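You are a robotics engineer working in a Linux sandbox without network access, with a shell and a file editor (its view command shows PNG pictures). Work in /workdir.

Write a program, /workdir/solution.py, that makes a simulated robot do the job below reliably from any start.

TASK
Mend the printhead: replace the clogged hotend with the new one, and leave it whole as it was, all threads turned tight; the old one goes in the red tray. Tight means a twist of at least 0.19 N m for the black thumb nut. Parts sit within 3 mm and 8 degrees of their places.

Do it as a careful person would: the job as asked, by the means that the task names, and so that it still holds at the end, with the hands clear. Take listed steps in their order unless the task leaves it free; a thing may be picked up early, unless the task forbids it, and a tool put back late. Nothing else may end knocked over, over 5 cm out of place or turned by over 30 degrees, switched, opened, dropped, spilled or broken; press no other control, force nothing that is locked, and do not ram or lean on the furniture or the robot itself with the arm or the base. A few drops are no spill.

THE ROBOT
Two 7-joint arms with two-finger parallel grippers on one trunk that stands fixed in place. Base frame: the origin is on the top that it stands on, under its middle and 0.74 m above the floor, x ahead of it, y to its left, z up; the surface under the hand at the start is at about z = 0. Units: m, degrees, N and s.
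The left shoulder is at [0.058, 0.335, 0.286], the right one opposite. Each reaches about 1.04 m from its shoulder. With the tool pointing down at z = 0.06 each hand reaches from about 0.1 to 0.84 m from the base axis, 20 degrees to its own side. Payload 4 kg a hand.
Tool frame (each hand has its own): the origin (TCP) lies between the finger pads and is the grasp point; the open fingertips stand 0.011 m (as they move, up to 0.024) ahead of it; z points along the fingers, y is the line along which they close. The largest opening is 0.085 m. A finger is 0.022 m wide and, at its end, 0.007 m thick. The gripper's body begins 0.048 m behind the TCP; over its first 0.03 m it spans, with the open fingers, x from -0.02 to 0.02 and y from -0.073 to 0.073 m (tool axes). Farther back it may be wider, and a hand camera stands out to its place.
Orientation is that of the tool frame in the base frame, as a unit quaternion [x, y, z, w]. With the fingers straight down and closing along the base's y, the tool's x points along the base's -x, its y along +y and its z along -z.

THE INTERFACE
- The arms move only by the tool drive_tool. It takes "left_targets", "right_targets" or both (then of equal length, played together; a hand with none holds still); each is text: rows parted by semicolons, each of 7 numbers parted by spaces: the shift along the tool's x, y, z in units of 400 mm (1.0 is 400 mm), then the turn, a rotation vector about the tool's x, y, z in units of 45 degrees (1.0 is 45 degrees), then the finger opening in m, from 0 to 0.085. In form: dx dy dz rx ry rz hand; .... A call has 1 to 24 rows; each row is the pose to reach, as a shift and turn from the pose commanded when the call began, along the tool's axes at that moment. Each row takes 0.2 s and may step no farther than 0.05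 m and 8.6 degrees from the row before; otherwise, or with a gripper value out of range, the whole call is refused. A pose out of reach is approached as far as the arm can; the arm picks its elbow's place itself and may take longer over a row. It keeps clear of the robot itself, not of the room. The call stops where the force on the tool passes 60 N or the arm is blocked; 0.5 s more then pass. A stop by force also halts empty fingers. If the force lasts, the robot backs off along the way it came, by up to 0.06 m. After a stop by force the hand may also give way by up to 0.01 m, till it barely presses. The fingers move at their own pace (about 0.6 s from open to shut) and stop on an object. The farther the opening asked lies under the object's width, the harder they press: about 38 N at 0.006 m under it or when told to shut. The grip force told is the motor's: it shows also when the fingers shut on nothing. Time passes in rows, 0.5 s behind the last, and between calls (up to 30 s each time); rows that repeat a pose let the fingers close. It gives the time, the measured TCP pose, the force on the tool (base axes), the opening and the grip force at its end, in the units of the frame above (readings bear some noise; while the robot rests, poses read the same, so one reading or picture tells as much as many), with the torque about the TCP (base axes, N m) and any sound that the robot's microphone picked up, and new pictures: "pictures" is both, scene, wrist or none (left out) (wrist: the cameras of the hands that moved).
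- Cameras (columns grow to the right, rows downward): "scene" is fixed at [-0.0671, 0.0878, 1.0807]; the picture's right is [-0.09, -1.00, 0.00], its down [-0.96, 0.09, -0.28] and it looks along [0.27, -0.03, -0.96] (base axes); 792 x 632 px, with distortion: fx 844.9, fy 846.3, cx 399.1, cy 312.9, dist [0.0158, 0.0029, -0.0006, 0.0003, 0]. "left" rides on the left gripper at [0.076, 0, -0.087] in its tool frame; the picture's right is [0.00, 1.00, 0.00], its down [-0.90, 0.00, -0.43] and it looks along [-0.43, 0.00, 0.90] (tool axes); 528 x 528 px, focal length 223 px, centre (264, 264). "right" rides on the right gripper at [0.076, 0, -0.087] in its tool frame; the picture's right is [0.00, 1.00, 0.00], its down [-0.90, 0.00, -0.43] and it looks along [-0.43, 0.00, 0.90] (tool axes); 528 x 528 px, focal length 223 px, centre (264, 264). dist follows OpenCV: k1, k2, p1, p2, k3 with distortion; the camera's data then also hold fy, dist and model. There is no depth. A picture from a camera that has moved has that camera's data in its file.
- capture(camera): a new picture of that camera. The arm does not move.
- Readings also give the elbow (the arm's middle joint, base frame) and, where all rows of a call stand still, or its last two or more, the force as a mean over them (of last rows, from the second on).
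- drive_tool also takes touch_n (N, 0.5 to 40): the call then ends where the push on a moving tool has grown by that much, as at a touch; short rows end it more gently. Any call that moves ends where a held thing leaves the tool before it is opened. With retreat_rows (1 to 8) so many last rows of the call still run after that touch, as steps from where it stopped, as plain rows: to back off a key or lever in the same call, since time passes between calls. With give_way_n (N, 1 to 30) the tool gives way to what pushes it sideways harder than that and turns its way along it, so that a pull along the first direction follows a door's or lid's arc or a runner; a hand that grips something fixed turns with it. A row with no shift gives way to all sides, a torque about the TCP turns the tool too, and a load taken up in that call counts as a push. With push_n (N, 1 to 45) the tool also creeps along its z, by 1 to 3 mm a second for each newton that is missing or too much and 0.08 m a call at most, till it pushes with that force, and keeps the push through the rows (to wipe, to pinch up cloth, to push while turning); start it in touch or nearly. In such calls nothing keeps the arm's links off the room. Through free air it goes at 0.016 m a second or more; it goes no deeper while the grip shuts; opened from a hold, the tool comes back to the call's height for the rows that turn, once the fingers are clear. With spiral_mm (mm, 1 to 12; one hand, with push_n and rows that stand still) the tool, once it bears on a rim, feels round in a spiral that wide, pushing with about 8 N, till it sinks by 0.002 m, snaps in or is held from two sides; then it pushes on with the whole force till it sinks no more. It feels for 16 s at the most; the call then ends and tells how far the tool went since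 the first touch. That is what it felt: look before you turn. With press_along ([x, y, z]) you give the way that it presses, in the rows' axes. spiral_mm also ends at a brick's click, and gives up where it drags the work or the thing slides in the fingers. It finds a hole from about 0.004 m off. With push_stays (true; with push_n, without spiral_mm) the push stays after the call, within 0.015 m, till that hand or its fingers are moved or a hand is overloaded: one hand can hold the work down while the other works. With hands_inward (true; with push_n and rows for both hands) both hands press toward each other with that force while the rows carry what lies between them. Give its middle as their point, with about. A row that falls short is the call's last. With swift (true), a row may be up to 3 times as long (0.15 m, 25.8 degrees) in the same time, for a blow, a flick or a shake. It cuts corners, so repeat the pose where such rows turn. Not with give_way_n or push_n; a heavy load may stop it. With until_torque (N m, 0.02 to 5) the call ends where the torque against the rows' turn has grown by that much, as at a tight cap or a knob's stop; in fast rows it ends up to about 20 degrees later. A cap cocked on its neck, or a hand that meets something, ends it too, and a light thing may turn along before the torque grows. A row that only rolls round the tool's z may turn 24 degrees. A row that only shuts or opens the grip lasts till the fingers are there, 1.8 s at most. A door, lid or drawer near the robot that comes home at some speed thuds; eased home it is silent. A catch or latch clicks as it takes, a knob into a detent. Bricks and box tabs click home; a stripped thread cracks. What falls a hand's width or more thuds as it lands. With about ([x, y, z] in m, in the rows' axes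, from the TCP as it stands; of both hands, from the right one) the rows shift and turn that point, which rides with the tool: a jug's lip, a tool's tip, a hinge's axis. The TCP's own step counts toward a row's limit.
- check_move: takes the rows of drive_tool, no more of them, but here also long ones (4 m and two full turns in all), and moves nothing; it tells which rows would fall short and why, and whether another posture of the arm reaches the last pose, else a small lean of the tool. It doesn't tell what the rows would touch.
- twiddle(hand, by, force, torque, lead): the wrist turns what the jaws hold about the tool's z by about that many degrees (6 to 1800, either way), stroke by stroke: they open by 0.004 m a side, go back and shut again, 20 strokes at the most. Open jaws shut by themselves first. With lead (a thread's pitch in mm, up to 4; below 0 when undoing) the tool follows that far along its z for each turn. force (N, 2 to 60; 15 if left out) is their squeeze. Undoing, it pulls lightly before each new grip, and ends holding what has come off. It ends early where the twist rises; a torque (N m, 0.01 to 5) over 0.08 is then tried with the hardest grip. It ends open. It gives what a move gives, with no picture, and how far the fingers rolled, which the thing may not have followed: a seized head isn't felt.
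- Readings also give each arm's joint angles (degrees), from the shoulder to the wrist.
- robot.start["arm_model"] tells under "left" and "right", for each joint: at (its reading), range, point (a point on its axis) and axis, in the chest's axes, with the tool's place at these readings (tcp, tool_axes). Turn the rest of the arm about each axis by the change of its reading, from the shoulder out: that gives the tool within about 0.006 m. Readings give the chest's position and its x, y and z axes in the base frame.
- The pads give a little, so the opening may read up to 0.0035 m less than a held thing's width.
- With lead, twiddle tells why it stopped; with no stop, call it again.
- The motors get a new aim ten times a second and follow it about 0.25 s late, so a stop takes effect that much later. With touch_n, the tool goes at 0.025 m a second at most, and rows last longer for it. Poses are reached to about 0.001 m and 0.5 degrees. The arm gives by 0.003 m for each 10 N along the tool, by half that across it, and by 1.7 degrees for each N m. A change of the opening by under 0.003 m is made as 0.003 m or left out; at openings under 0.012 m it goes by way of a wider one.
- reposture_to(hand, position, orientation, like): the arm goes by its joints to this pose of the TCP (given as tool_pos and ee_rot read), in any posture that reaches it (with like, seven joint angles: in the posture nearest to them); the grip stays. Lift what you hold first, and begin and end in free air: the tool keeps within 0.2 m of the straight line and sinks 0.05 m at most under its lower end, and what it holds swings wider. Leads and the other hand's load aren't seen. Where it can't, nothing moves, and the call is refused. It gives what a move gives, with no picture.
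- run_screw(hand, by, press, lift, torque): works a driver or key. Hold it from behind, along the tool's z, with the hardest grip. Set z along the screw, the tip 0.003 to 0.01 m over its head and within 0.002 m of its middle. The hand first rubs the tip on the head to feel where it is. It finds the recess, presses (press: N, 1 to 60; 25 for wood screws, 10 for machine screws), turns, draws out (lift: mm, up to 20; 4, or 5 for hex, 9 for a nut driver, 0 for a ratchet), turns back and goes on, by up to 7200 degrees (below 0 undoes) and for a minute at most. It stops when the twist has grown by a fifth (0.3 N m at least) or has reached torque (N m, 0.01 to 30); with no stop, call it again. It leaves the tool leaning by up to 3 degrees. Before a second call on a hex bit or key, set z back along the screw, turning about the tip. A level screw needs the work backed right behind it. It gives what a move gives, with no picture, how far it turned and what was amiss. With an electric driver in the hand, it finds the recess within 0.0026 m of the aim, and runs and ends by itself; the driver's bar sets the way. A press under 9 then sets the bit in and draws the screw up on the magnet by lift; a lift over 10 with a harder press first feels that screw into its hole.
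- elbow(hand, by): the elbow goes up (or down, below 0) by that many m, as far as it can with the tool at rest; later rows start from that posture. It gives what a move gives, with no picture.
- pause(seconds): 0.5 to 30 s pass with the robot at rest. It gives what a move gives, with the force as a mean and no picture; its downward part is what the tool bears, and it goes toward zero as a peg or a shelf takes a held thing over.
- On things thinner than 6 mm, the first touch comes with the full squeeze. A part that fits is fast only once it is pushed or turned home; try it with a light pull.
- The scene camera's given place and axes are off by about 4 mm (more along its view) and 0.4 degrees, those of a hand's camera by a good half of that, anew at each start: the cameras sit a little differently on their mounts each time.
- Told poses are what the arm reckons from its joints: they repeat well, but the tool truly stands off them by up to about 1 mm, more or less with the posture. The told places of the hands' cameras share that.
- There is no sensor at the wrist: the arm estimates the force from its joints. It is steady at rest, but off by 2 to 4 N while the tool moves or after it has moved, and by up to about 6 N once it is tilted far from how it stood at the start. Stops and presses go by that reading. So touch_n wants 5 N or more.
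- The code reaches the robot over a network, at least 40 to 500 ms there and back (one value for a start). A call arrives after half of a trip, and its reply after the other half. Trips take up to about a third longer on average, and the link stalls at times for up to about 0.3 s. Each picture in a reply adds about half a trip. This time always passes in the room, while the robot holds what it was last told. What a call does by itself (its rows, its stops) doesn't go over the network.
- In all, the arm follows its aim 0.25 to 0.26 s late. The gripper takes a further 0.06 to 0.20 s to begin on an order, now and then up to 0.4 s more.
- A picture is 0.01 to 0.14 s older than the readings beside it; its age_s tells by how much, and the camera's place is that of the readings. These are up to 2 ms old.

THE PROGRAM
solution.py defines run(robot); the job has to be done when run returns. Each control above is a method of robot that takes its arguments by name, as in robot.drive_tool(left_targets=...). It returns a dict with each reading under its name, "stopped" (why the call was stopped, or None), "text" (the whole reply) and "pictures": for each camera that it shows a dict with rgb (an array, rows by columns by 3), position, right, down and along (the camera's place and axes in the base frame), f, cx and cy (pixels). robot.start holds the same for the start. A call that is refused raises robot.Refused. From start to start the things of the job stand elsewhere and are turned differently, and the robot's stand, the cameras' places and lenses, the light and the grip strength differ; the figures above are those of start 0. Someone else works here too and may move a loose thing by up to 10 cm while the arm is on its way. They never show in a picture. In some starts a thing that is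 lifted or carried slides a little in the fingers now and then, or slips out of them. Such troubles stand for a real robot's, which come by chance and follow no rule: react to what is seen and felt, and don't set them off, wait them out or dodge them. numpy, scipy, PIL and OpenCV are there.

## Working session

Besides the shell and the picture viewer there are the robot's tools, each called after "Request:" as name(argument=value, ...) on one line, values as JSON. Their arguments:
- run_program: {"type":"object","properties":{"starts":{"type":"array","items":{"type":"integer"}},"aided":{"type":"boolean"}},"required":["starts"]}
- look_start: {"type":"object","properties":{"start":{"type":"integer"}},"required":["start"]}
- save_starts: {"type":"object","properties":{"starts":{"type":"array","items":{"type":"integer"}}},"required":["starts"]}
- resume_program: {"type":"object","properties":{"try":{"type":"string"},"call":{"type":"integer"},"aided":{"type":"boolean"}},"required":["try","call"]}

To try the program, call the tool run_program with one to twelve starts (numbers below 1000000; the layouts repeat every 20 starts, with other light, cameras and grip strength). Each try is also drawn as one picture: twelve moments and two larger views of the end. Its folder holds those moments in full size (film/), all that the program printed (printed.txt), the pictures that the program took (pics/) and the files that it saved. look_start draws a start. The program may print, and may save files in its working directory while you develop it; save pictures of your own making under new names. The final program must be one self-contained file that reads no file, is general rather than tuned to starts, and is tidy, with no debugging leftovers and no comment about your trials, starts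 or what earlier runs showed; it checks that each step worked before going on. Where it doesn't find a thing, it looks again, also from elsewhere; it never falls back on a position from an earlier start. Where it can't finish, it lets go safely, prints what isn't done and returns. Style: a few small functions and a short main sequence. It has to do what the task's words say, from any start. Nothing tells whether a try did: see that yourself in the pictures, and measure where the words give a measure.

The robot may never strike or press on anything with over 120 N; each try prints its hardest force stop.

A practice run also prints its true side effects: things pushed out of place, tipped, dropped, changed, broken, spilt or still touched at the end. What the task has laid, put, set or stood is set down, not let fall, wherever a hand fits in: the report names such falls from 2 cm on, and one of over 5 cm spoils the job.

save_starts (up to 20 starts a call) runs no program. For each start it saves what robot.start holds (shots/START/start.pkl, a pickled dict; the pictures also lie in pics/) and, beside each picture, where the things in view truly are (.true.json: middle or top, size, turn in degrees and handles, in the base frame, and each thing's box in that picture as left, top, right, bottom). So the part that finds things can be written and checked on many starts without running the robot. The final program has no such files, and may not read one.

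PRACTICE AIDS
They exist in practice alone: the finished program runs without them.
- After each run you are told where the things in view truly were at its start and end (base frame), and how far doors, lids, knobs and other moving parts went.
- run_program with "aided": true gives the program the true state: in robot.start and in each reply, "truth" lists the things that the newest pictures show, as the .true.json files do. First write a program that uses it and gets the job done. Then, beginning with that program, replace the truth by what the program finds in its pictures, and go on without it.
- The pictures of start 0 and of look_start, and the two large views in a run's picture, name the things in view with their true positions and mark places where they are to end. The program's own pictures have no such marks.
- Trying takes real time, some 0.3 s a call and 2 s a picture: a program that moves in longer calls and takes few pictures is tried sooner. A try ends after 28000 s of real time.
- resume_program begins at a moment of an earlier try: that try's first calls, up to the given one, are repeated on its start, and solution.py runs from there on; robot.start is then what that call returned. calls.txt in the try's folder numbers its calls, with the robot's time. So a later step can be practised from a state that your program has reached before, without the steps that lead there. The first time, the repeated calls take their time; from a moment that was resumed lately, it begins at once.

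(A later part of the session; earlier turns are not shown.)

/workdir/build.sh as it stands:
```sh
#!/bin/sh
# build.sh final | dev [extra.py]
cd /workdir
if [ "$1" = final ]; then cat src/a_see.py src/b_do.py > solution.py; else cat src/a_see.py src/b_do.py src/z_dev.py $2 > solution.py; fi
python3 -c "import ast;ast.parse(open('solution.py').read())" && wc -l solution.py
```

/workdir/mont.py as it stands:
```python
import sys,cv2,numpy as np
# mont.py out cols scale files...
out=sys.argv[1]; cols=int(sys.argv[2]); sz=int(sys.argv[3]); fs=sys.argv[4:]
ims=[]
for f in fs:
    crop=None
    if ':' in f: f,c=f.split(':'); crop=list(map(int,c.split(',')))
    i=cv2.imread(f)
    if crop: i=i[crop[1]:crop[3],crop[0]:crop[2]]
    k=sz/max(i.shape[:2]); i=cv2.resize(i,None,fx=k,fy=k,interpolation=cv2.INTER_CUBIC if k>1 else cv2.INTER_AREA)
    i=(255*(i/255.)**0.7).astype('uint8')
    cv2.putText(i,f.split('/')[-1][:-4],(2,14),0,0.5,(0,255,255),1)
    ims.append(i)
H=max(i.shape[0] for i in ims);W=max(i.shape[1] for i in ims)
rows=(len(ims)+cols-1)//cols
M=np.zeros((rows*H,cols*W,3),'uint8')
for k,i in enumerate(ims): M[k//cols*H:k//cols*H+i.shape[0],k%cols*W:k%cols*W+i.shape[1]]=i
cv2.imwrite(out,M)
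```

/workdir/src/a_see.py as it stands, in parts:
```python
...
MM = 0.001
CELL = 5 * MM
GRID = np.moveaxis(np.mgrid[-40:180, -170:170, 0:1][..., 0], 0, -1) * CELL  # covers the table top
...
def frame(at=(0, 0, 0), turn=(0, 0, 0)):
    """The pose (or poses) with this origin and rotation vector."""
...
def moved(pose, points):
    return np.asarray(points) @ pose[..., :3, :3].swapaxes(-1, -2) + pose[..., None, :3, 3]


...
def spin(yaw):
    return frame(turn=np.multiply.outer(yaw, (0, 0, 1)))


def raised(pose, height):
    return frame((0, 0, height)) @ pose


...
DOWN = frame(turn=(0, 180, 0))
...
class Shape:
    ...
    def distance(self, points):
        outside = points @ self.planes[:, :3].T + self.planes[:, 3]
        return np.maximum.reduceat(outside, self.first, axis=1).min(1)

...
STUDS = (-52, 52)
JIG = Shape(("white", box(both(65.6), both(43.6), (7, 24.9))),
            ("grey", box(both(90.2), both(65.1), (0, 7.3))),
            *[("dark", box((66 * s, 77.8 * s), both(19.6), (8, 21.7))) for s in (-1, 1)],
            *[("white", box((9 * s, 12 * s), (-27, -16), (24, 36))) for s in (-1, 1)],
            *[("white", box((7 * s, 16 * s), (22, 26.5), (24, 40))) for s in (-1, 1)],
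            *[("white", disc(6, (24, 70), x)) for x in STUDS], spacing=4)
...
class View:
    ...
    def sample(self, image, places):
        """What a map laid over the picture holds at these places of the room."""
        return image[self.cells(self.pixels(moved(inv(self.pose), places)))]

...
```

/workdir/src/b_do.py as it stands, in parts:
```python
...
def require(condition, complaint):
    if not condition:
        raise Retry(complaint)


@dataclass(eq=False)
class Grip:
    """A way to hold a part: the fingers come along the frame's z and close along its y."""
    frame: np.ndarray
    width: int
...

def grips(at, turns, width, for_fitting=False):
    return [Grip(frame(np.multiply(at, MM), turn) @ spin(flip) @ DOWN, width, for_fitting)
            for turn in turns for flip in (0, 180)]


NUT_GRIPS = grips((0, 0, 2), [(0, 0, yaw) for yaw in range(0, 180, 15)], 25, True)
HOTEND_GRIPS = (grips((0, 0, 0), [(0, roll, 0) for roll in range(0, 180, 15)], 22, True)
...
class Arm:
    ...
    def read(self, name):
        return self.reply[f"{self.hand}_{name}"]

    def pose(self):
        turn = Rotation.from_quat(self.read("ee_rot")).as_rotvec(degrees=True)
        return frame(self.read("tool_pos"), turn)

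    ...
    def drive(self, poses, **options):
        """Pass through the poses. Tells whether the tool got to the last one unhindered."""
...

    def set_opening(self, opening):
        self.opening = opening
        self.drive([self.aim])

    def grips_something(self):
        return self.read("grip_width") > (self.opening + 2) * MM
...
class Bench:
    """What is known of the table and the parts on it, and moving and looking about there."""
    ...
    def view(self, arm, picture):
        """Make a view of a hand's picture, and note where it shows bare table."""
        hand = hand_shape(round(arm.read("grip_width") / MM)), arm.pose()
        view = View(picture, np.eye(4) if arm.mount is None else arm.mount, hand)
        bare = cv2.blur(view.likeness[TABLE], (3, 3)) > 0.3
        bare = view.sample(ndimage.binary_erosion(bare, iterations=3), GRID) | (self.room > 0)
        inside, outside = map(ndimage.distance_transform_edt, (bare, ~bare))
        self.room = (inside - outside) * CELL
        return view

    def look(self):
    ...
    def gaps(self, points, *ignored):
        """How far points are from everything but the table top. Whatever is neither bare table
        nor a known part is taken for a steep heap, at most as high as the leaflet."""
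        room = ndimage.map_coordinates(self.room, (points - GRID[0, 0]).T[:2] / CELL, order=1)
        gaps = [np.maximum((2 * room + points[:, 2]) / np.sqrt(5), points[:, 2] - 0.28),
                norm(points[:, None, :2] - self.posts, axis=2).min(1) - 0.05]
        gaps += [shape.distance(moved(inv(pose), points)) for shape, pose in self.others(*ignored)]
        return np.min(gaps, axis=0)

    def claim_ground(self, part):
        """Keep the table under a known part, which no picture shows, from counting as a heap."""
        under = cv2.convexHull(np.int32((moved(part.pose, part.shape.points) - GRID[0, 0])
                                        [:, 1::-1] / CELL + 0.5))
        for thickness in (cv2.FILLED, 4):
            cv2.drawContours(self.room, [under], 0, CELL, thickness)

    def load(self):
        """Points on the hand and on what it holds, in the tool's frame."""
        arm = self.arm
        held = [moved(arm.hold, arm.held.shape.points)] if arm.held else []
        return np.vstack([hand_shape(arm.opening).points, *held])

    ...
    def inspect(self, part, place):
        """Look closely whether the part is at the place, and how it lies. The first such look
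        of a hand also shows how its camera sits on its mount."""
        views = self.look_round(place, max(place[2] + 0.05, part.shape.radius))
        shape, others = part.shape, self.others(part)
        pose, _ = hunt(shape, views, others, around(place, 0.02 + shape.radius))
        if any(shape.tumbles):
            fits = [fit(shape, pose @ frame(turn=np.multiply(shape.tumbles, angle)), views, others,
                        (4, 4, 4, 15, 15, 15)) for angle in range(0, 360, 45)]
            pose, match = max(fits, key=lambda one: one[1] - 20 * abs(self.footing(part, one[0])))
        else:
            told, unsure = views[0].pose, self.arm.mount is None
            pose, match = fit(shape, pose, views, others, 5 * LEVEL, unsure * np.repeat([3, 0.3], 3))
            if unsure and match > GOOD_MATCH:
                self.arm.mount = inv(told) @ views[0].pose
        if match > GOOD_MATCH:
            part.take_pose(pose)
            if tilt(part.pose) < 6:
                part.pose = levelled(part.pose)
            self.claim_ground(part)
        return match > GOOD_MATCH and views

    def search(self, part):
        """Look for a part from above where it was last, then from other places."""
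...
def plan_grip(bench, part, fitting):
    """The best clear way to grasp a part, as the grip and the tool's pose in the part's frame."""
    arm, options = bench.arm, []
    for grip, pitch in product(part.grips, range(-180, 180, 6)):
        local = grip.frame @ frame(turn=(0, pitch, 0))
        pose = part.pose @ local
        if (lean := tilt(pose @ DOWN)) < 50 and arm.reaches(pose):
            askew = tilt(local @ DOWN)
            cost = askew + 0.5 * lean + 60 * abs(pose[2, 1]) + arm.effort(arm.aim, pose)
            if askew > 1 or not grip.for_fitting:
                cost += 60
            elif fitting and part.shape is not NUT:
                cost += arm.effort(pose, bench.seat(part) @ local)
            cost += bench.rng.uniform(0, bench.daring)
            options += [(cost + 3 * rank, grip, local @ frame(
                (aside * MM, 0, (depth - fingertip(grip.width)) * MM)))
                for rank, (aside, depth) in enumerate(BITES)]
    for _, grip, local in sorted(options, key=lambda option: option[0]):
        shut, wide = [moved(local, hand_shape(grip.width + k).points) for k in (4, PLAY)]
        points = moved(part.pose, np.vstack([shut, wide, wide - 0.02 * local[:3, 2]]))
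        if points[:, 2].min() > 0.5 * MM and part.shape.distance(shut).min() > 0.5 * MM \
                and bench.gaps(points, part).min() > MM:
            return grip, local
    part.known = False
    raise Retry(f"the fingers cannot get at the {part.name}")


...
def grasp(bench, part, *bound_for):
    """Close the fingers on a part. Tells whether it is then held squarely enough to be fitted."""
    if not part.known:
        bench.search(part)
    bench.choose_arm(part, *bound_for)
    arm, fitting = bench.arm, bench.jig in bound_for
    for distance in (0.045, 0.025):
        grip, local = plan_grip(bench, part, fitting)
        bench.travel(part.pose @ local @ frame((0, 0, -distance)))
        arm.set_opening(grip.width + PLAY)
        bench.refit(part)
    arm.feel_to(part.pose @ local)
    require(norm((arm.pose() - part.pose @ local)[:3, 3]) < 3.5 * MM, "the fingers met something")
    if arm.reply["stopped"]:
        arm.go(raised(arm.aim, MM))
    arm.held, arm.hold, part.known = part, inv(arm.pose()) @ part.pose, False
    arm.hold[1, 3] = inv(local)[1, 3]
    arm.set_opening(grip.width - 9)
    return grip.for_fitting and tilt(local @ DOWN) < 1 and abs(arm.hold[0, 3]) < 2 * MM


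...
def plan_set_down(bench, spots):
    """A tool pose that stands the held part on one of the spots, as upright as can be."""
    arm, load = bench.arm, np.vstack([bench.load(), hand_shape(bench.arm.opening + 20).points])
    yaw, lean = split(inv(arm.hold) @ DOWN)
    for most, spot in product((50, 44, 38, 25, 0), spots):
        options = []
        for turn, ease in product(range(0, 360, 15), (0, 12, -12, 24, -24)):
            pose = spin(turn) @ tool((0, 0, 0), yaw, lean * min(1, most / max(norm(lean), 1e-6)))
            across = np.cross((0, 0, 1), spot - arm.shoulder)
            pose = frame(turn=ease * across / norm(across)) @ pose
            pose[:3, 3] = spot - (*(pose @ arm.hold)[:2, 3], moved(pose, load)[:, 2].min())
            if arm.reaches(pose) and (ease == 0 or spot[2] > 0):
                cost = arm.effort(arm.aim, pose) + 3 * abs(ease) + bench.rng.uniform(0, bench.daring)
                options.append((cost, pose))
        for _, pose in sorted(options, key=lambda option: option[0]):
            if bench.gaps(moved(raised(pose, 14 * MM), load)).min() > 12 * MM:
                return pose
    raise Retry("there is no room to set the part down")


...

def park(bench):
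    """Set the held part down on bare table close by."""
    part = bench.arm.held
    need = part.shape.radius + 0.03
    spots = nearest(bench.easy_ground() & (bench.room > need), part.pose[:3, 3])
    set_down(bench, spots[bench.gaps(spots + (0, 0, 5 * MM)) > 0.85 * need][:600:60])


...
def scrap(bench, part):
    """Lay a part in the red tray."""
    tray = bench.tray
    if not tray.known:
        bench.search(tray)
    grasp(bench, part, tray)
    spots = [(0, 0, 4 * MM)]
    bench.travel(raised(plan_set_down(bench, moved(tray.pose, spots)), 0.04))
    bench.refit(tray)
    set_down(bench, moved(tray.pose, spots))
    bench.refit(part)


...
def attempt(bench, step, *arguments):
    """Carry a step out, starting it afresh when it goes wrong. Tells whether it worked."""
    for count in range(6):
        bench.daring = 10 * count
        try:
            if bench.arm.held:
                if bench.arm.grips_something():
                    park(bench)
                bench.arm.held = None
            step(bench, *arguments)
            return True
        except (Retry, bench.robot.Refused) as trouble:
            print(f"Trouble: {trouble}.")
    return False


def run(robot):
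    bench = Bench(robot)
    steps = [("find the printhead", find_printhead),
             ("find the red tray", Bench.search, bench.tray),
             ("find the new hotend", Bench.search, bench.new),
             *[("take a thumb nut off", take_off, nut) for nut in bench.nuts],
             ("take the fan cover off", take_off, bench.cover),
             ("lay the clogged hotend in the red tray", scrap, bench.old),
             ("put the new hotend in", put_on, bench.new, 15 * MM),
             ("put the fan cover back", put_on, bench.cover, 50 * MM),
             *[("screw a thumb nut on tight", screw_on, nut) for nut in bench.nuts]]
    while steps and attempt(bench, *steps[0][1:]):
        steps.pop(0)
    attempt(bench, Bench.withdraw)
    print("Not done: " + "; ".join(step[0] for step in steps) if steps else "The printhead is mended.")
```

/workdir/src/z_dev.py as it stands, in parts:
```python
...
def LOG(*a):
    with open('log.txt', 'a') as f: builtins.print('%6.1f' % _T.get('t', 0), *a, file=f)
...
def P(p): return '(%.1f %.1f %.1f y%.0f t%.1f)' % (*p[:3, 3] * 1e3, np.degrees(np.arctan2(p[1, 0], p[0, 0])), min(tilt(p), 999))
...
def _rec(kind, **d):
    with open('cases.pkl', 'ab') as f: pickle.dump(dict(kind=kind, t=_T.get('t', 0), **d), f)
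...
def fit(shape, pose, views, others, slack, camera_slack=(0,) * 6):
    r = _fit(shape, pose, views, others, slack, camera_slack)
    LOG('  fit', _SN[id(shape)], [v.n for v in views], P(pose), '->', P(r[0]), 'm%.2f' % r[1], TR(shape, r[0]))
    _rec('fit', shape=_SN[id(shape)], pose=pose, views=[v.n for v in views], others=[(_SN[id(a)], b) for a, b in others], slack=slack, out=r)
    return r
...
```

```bash
cd /workdir && cut -c1-170 runs/009_start9/log.txt | grep -v "repo " | awk '$1<150' | grep -v "fit NEW_HOTEND \[[0-9]*, " ; echo; tail -22 runs/009_start6/log.txt | head -10| cut -c1-260; grep -E "hunt|fit" runs/009_start1/log.txt | head -16 | cut -c1-150; python3 mont.py v/a.png 3 600 runs/009_start{1,9,6}/room.png
```

```text
   0.0 attempt
   0.0   hunt HEAD [0, 0, 0] (302.3 120.5 -0.0 y-132 t0.0) s0.98 
   6.6    #1 driv r 14 [ 212.3 -234.7  400. ] F [ 0  0 -1] w85.2 g0 j [  8 -19 -14 104  -4  95 141]
   8.9    #2 driv l 9 [237.  297.5 399.9] F [-2  1  1] w85.2 g0 j [ 80 -29  34 105  16 100  92]
  10.7    #3 driv l 5 [216.  419.3 400. ] F [0 2 0] w85.2 g0 j [ 60 -37  36 105  21 105  76]
  15.2    #4 driv r 20 [299.7 120.6 280.3] F [-1 -1  0] w85.2 g0 j [ 44  33 -33  72  17  80 102]
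  16.0    #5 driv r 1 [299.8 120.2 280.6] F [-1 -1  0] w85.2 g0 j [ 44  33 -33  72  17  80 102]
  31.5   hunt HEAD [7, 9, 11] (304.5 119.8 -0.0 y-132 t0.0) s1.13 
  35.5    #12 driv r 7 [305.2 119.3 162.8] F [0 0 0] w85.2 g0 j [  62   35    2   86   -1   60 -114]
  36.3    #13 driv r 1 [305.1 119.4 163.3] F [0 0 0] w85.2 g0 j [  62   35    2   86   -1   60 -114]
  50.4   hunt HEAD [15, 17, 19] (300.5 120.5 -0.0 y-135 t0.0) s1.08 
  50.4   fit HEAD [15, 17, 19] (300.5 120.5 -0.0 y-135 t0.0) -> (302.2 121.3 -0.0 y-135 t0.0) m0.85 
  50.4 attempt red tray
  55.4    #20 driv r 7 [299.6 119.8 280.7] F [-1  0  0] w85.2 g0 j [ 60  29  -3  73   2  78 114]
  56.4    #21 driv r 1 [299.7 119.8 280.4] F [-1  0  0] w85.2 g0 j [ 60  29  -3  73   2  78 114]
  70.5   hunt TRAY [23, 25, 27] (207.6 -50.8 0.0 y43 t0.0) s0.99 TRUE [209. -50.  14.] y43 t0
  75.9    #28 driv r 12 [210.  -50.6 147.5] F [0 0 1] w85.2 g0 j [  63   15    2  124   -1   42 -114]
  76.7    #29 driv r 1 [210.1 -50.4 147.8] F [1 0 2] w85.2 g0 j [  63   15    2  124   -1   42 -114]
  90.7   hunt TRAY [31, 33, 35] (205.9 -49.0 0.0 y-46 t0.0) s0.92 TRUE [209. -50.  14.] y43 t0
  90.7   fit TRAY [31, 33, 35] (205.9 -49.0 0.0 y-46 t0.0) -> (207.2 -49.2 0.0 y-47 t0.0) m0.75 TRUE [209. -50.  14.] y43 t0
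  90.7 attempt new hotend
  96.2    #36 driv r 14 [299.9 119.5 370.1] F [-1  0 -1] w85.2 g0 j [ 46  30 -31  58  15  95 105]
 100.0    #38 driv r 6 [300.1 119.8 279.4] F [ 1 -1  0] w85.2 g0 j [ 59  29  -4  73   2  78 113]
 100.8    #39 driv r 1 [299.8 119.9 280.1] F [ 1 -1  0] w85.2 g0 j [ 59  29  -4  73   2  78 113]
 114.9   hunt NEW_HOTEND [41, 43, 45] (357.2 35.8 12.6 y13 t87.5) s0.64 TRUE [360.  35.  11.] y-8 t0
 119.9    #46 driv r 11 [355.2  34.9  82.2] F [-1 -1  1] w85.2 g0 j [  54   37    5  100   -4   44 -111]
 120.7    #47 driv r 1 [355.1  35.   82.6] F [-2 -1  1] w85.2 g0 j [  54   37    5  100   -4   44 -111]
 134.2   hunt NEW_HOTEND [49, 51, 53] (359.0 36.0 11.6 y-78 t88.2) s0.60 TRUE [360.  35.  11.] y-8 t0
 134.2 attempt new hotend
 134.2 grasp new hotend printhead
 134.2 plan_grip new hotend
 134.2   grip w64 askew 0 lean 0 bite [-6.   0.  13.3] cpu 0.3
 140.5    #54 driv r 13 [359.7  42.   69.9] F [-1  0  0] w85.2 g0 j [57 39  9 98 -8 43 38]
 141.5    #55 driv r 1 [359.6  41.9  70.1] F [-1  0 -1] w74.0 g0 j [56 39  8 99 -8 42 39]
 141.5   fit NEW_HOTEND [56] (358.4 36.1 12.2 y-8 t0.0) -> (358.6 36.1 12.2 y-8 t0.0) m0.80 TRUE [360.  35.  11.] y-8 t0
 141.5 plan_grip new hotend
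 141.5   grip w64 askew 0 lean 0 bite [-6.   0.  13.3] cpu 0.2
 143.1    #57 driv r 3 [359.6  41.9  50.2] F [-1 -1  0] w74.0 g0 j [ 56  41   8 100  -8  40  39]
 143.8    #58 driv r 1 [359.6  41.8  50.7] F [-1 -1  0] w74.0 g0 j [ 56  41   8 100  -8  40  39]
 143.8   fit NEW_HOTEND [59] (358.6 36.1 12.2 y-8 t0.0) -> (358.6 36.2 12.1 y-8 t0.0) m0.79 TRUE [360.  35.  11.] y-8 t0
 147.2    #60 driv r 13 touch_n=7 [359.7  41.9  25.2] F [-1 -1 -1] w74.0 g0 j [ 55  44   7 100  -9  36  39]
 148.4    #61 driv r 1 [359.3  42.4  27.8] F [-2 -1  4] w55.6 g1 j [ 55  44   7 100  -9  37  40]
 148.4 PRINT Trouble: the new hotend left the fingers.
 148.4 grasp new hotend printhead

 163.2    #62 driv r 24 [234.2 335.8 272.9] F [ 1 -1 -2] w85.2 g0 j [ 77  65  20   2 -16 110  82] right hand out of reach, approached as far as the arm can: row 1 (row 1: joint 4 at its end (1 is at the shoulder); short by 0.016 m and 0.0 degrees)
 163.2 PRINT Trouble: the arm was held up on its way.
 163.2 grasp new hotend printhead
 163.2 plan_grip new hotend
 163.2   grip w64 askew 24 lean 24 bite [-0.   0.  10.3] cpu 0.2
 165.4    #63 driv r 24 [234.3 335.  278. ] F [ 1 -1 -2] w85.2 g0 j [ 77  65  22   2 -17 110  82] right hand out of reach, approached as far as the arm can: row 1 (row 1: joint 4 at its end (1 is at the shoulder); short by 0.021 m and 0.0 degrees)
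 165.4 PRINT Trouble: the arm was held up on its way.
 165.4 grasp new hotend printhead
 165.4 plan_grip new hotend
 165.4   grip w64 askew 24 lean 24 bite [-0.   0.  10.3] cpu 0.1
   0.0   hunt HEAD [0, 0, 0] (229.6 -49.9 -0.0 y-44 t0.0) s0.66 
  33.7   hunt HEAD [7, 9, 11] (235.0 -48.8 -0.0 y135 t0.0) s1.23 
  54.5   hunt HEAD [15, 17, 19] (234.6 -49.0 -0.0 y-46 t0.0) s1.16 
  54.5   fit HEAD [15, 17, 19] (234.6 -49.0 -0.0 y-46 t0.0) -> (234.3 -49.5 -0.0 y-45 t0.0) m0.88 
  75.8   hunt TRAY [23, 25, 27] (404.3 -140.0 0.0 y132 t0.0) s1.04 TRUE [ 404. -139.   14.] y-137 t0
  99.0   hunt TRAY [32, 34, 36] (405.3 -137.4 0.0 y131 t0.0) s0.76 TRUE [ 404. -139.   14.] y-137 t0
  99.0   fit TRAY [32, 34, 36] (405.3 -137.4 0.0 y131 t0.0) -> (404.4 -138.8 0.0 y133 t0.0) m0.70 TRUE [ 404. -139.   14.] y-137 t0
 121.5   hunt NEW_HOTEND [40, 42, 44] (340.9 -46.4 9.7 y-108 t96.7) s0.65 TRUE [339. -45.  11.] y34 t0
 142.3   hunt NEW_HOTEND [48, 50, 52] (340.1 -45.2 12.5 y-156 t108.7) s0.59 TRUE [339. -45.  11.] y34 t0
 142.3   fit NEW_HOTEND [48, 50, 52] (340.1 -45.2 12.5 y-156 t108.7) -> (340.1 -45.1 11.9 y-148 t105.0) m0.65 TRUE [339. -45.  11.] y34 t0
 142.3   fit NEW_HOTEND [48, 50, 52] (340.1 -45.2 12.5 y41 t63.8) -> (340.1 -45.2 12.1 y37 t75.2) m0.66 TRUE [339. -45.  11.] y34 t0
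 142.3   fit NEW_HOTEND [48, 50, 52] (340.1 -45.2 12.5 y35 t19.1) -> (340.0 -45.0 11.8 y34 t1.4) m0.77 TRUE [339. -45.  11.] y34 t0
 142.3   fit NEW_HOTEND [48, 50, 52] (340.1 -45.2 12.5 y32 t26.4) -> (340.0 -45.1 11.8 y34 t0.3) m0.78 TRUE [339. -45.  11.] y34 t0
 142.3   fit NEW_HOTEND [48, 50, 52] (340.1 -45.2 12.5 y24 t71.3) -> (340.1 -45.1 11.9 y32 t75.0) m0.65 TRUE [339. -45.  11.] y34 t0
 142.3   fit NEW_HOTEND [48, 50, 52] (340.1 -45.2 12.5 y-139 t116.2) -> (340.1 -45.2 12.1 y-143 t104.6) m0.66 TRUE [339. -45.  11.] y34 t0
 142.3   fit NEW_HOTEND [48, 50, 52] (340.1 -45.2 12.5 y-145 t160.9) -> (340.0 -45.0 11.8 y-146 t178.6) m0.77 TRUE [339. -45.  11.] y34 t0
```

View /workdir/v/a.png

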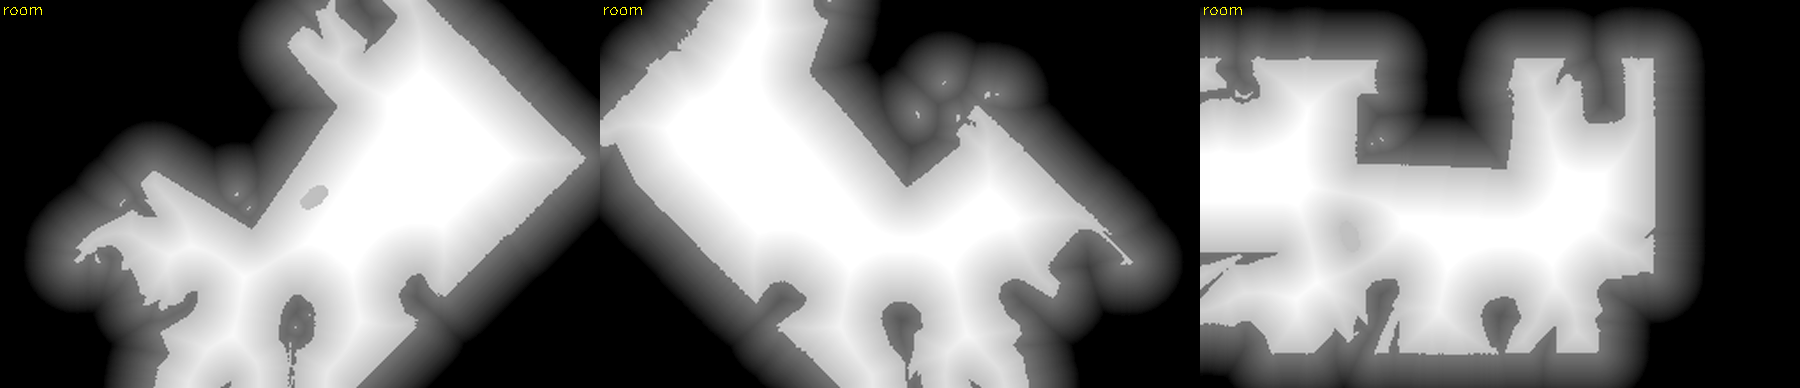

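```bash
cd /workdir && cat > dev/ed.py <<'E'
def edit(path,*pairs):
    s=open(path).read()
    for a,b in zip(pairs[::2],pairs[1::2]):
        assert s.count(a)==1,(s.count(a),a)
        s=s.replace(a,b)
    open(path,'w').write(s)
def between(path,a,b,new):
    s=open(path).read(); i=s.index(a); j=s.index(b,i) if b else len(s)
    open(path,'w').write(s[:i]+new+s[j:])
A,B,Z='/workdir/src/a_see.py','/workdir/src/b_do.py','/workdir/src/z_dev.py'
E
cd dev && python3 - <<'E'
from ed import *
edit(B,'''def grips(at, turns, width, for_fitting=False):
    return [Grip(frame(np.multiply(at, MM), turn) @ spin(flip) @ DOWN, width, for_fitting)
            for turn in turns for flip in (0, 180)]
''','''def grips(at, width, yaws, rolls=(0,), for_fitting=False):
    return [Grip(frame(np.multiply(at, MM), (0, roll, 0)) @ spin(yaw) @ DOWN, width, for_fitting)
            for yaw in yaws for roll in rolls]
''')
between(B,"NUT_GRIPS =","\n\n@dataclass(eq=False)\nclass Part",'''NUT_GRIPS = grips((0, 0, 2), 25, range(0, 360, 15), for_fitting=True)
HOTEND_GRIPS = (grips((0, 0, 0), 22, (90, 270), range(0, 180, 15), for_fitting=True)
                + grips((0, 0, 0), 64, (0, 180)))
COVER_GRIPS = (grips((0, 0, 13), 40, (0, 180), for_fitting=True) + grips((0, 0, 16), 40, (90, 270))
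               + [grip for x in STUDS for grip in grips((x, 0, -8), 18, range(0, 360, 45))])
''')
edit(B,'''        bare = view.sample(ndimage.binary_erosion(bare, iterations=3), GRID) | (self.room > 0)
        inside, outside = map(ndimage.distance_transform_edt, (bare, ~bare))
        self.room = (inside - outside) * CELL
        return view
''','''        bare = ndimage.binary_erosion(bare, iterations=3)
        for part in self.parts:
            if part.known and view.sample(bare, moved(part.pose, part.shape.points)).mean() > 0.5:
                part.known = False
        self.add_ground(view.sample(bare, GRID))
        return view

    def add_ground(self, region):
        """Note more of the table as free of unknown things, leaving out stray specks."""
        pieces, _ = ndimage.label(region | (self.room > 0))
        free = (pieces > 0) & (np.bincount(pieces.ravel())[pieces] > 200)
        inside, outside = map(ndimage.distance_transform_edt, (free, ~free))
        self.room = (inside - outside) * CELL
''','''        gaps = [np.maximum((2 * room + points[:, 2]) / np.sqrt(5), points[:, 2] - 0.28),
                norm(points[:, None, :2] - self.posts, axis=2).min(1) - 0.05]
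''','''        gaps = [np.maximum((2 * room + points[:, 2]) / np.sqrt(5), points[:, 2] - 0.28)]
''',"            self.claim_ground(part)\n","""            flat = moved(inv(part.pose), GRID.reshape(-1, 3) + (0, 0, part.pose[2, 3]))
            self.add_ground(shape.distance(flat).reshape(self.room.shape) < 12 * MM)
""","""                and bench.gaps(points, part).min() > MM:""","""                and bench.clear(points, MM, part):""",
"if bench.gaps(moved(raised(pose, 14 * MM), load)).min() > 12 * MM:","if bench.clear(moved(raised(pose, 14 * MM), load), 12 * MM):",
"""    def set_opening(self, opening):
        self.opening = opening
        self.drive([self.aim])
""","""    def set_opening(self, opening):
        if opening != self.opening:
            self.opening = opening
            self.drive([self.aim])
""",'''    if not part.known:
        bench.search(part)
    bench.choose_arm''','''    bench.choose_arm''','''    if not part.known:
        bench.search(part)
    if JIG''','''    if JIG''','''    if not tray.known:
        bench.search(tray)
''','','''        park(bench)
        part.known = False
''','''        park(bench)
        require(bench.inspect(part, part.pose[:3, 3]), f"the {part.name} has rolled away")
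''','''                bench.arm.held = None
''','''                bench.arm.held = None
            if step not in (find_printhead, Bench.withdraw):
                for part in bench.parts:
                    if not part.known:
                        bench.search(part)
''','''             ("find the red tray", Bench.search, bench.tray),
             ("find the new hotend", Bench.search, bench.new),
''','')
between(B,"    def claim_ground","    def load(",'''    def clear(self, points, margin, *ignored):
        from_robot = norm(points[:, None, :2] - self.posts, axis=2).min() - 0.05
        return min(from_robot, self.gaps(points, *ignored).min()) > margin

''')
edit(Z,"""    LOG('  fit', _SN""","""    if np.max(slack) < 15: LOG('  fit', _SN""","""    _rec('fit',""","""    else: LOG('     alt', P(r[0]), 'm%.2f' % r[1])
    _rec('fit',""")
E
cd .. && ./build.sh dev
```

```text
1095 solution.py
```

Request:
run_program(starts=[1,6,9,7], aided=true)

```text
start 1: the program ran to its end; ended at 1197 s after 207 calls; force stops 0; side effects: none; picture: runs/010_start1/film.png
truly, at the start (base frame, m): new hotend middle [0.339, -0.045, 0.011], turned 34.0 degrees; fan cover middle [0.233, -0.05, 0.046], turned -45.0 degrees; black thumb nut middle [0.197, -0.013, 0.069], turned -45.0 degrees; black thumb nut middle [0.27, -0.086, 0.069], turned -45.0 degrees; clogged hotend middle [0.233, -0.05, 0.037], turned -45.0 degrees; head scrap top [0.404, -0.139, 0.004], turned -137.0 degrees; leaflet middle [0.478, 0.088, 0.133], turned -34.0 degrees; red tray middle [0.404, -0.139, 0.014], turned -137.0 degrees
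truly, at the end (base frame, m): new hotend middle [0.233, -0.051, 0.037], turned -45.0 degrees; fan cover middle [0.233, -0.049, 0.046], turned -45.0 degrees; black thumb nut middle [0.197, -0.013, 0.069], turned -96.0 degrees; black thumb nut middle [0.27, -0.086, 0.069], turned -159.0 degrees; clogged hotend middle [0.404, -0.14, 0.015], turned 0.0 degrees; head scrap top [0.404, -0.14, 0.004], turned -137.0 degrees
1197 The printhead is mended.

start 6: the program ran to its end; ended at 1031 s after 273 calls; force stops 0; side effects: none; picture: runs/010_start6/film.png
truly, at the start (base frame, m): new hotend middle [0.228, 0.422, 0.011], turned 108.0 degrees; fan cover middle [0.28, 0.25, 0.046], turned -90.0 degrees; black thumb nut middle [0.28, 0.302, 0.069], turned -90.0 degrees; black thumb nut middle [0.28, 0.198, 0.069], turned -90.0 degrees; clogged hotend middle [0.279, 0.25, 0.037], turned -90.0 degrees; head scrap top [0.29, -0.1, 0.004], turned -90.0 degrees; leaflet middle [0.52, 0.186, 0.133], turned -92.0 degrees; red tray middle [0.29, -0.1, 0.014], turned -90.0 degrees; magnifying glass middle [0.63, 0.77, 0.009], turned -75.0 degrees
truly, at the end (base frame, m): new hotend middle [0.279, 0.25, 0.037], turned 90.0 degrees; fan cover middle [0.134, 0.164, 0.02], turned -90.0 degrees; black thumb nut middle [0.384, 0.24, 0.007], turned 45.0 degrees; black thumb nut middle [0.29, 0.119, 0.007], turned 111.0 degrees; clogged hotend middle [0.29, -0.1, 0.015], turned 150.0 degrees; head scrap top [0.29, -0.1, 0.004], turned -90.0 degrees; red tray middle [0.29, -0.1, 0.014], turned -90.0 degrees
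663 Trouble: the clogged hotend left the fingers.
737 Trouble: the arm was held up on its way.
793 Trouble: the new hotend left the fingers.
860 Trouble: the new hotend has shifted in the fingers.
870 Trouble: the new hotend is not where it should be.
1001 Trouble: the new hotend sits badly.
1025 Trouble: the new hotend sits badly.
1031 Not done: put the new hotend in; put the fan cover back; screw a thumb nut on tight; screw a thumb nut on tight

start 9: the program ran to its end; ended at 933 s after 259 calls; force stops 0; side effects: none; picture: runs/010_start9/film.png
truly, at the start (base frame, m): new hotend middle [0.36, 0.035, 0.011], turned -8.0 degrees; fan cover middle [0.304, 0.12, 0.046], turned -135.0 degrees; black thumb nut middle [0.341, 0.157, 0.069], turned -135.0 degrees; black thumb nut middle [0.267, 0.083, 0.069], turned -135.0 degrees; clogged hotend middle [0.303, 0.121, 0.037], turned -135.0 degrees; head scrap top [0.209, -0.05, 0.004], turned 43.0 degrees; leaflet middle [0.59, 0.038, 0.133], turned -141.0 degrees; red tray middle [0.209, -0.05, 0.014], turned 43.0 degrees
truly, at the end (base frame, m): new hotend middle [0.16, 0.145, 0.011], turned -105.0 degrees; fan cover middle [0.22, 0.245, 0.02], turned -120.0 degrees; black thumb nut middle [0.392, 0.208, 0.007], turned -130.0 degrees; black thumb nut middle [0.18, 0.06, 0.007], turned -80.0 degrees; clogged hotend middle [0.206, -0.051, 0.015], turned -179.0 degrees; head scrap top [0.209, -0.05, 0.004], turned 43.0 degrees; red tray middle [0.209, -0.05, 0.014], turned 43.0 degrees
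347 Trouble: the arm was held up on its way.
349 Trouble: the thumb nut left the fingers.
657 Trouble: the clogged hotend left the fingers.
753 Trouble: the new hotend sits badly.
784 Trouble: the new hotend sits badly.
813 Trouble: the new hotend sits badly.
835 Trouble: the new hotend sits badly.
865 Trouble: the new hotend sits badly.
920 Trouble: the new hotend does not go home.
933 Not done: put the new hotend in; put the fan cover back; screw a thumb nut on tight; screw a thumb nut on tight

start 7: the program ran to its end; ended at 393 s after 129 calls; force stops 0; side effects: head scrap was pushed out of place; picture: runs/010_start7/film.png
truly, at the start (base frame, m): new hotend middle [0.328, -0.021, 0.011], turned -11.0 degrees; fan cover middle [0.28, 0.2, 0.046], turned -90.0 degrees; black thumb nut middle [0.28, 0.252, 0.069], turned -90.0 degrees; black thumb nut middle [0.28, 0.148, 0.069], turned -90.0 degrees; clogged hotend middle [0.279, 0.2, 0.037], turned -90.0 degrees; head scrap top [0.29, -0.15, 0.004], turned -90.0 degrees; leaflet middle [0.563, 0.173, 0.133], turned -92.0 degrees; red tray middle [0.29, -0.15, 0.014], turned -90.0 degrees
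truly, at the end (base frame, m): fan cover middle [0.28, 0.2, 0.046], turned -90.0 degrees; black thumb nut middle [0.28, 0.252, 0.069], turned -90.0 degrees; clogged hotend middle [0.279, 0.2, 0.037], turned -90.0 degrees; head scrap top [0.208, -0.178, 0.004], turned -46.0 degrees; red tray middle [0.208, -0.178, 0.014], turned -46.0 degrees
174 Trouble: the thumb nut is not where it should be.
268 Trouble: the arm was held up on its way.
272 Trouble: the arm was held up on its way.
304 Trouble: it found no way there; nothing moved.
345 Trouble: it found no way there; nothing moved.
385 Trouble: it found no way there; nothing moved.
388 Trouble: the arm was held up on its way.
388 Trouble: the arm was held up on its way.
390 Trouble: the arm was held up on its way.
391 Trouble: the arm was held up on its way.
392 Trouble: the arm was held up on its way.
393 Trouble: the arm was held up on its way.
393 Not done: take a thumb nut off; take a thumb nut off; take the fan cover off; lay the clogged hotend in the red tray; put the new hotend in; put the fan cover back; screw a thumb nut on tight; screw a thumb nut on tight
```

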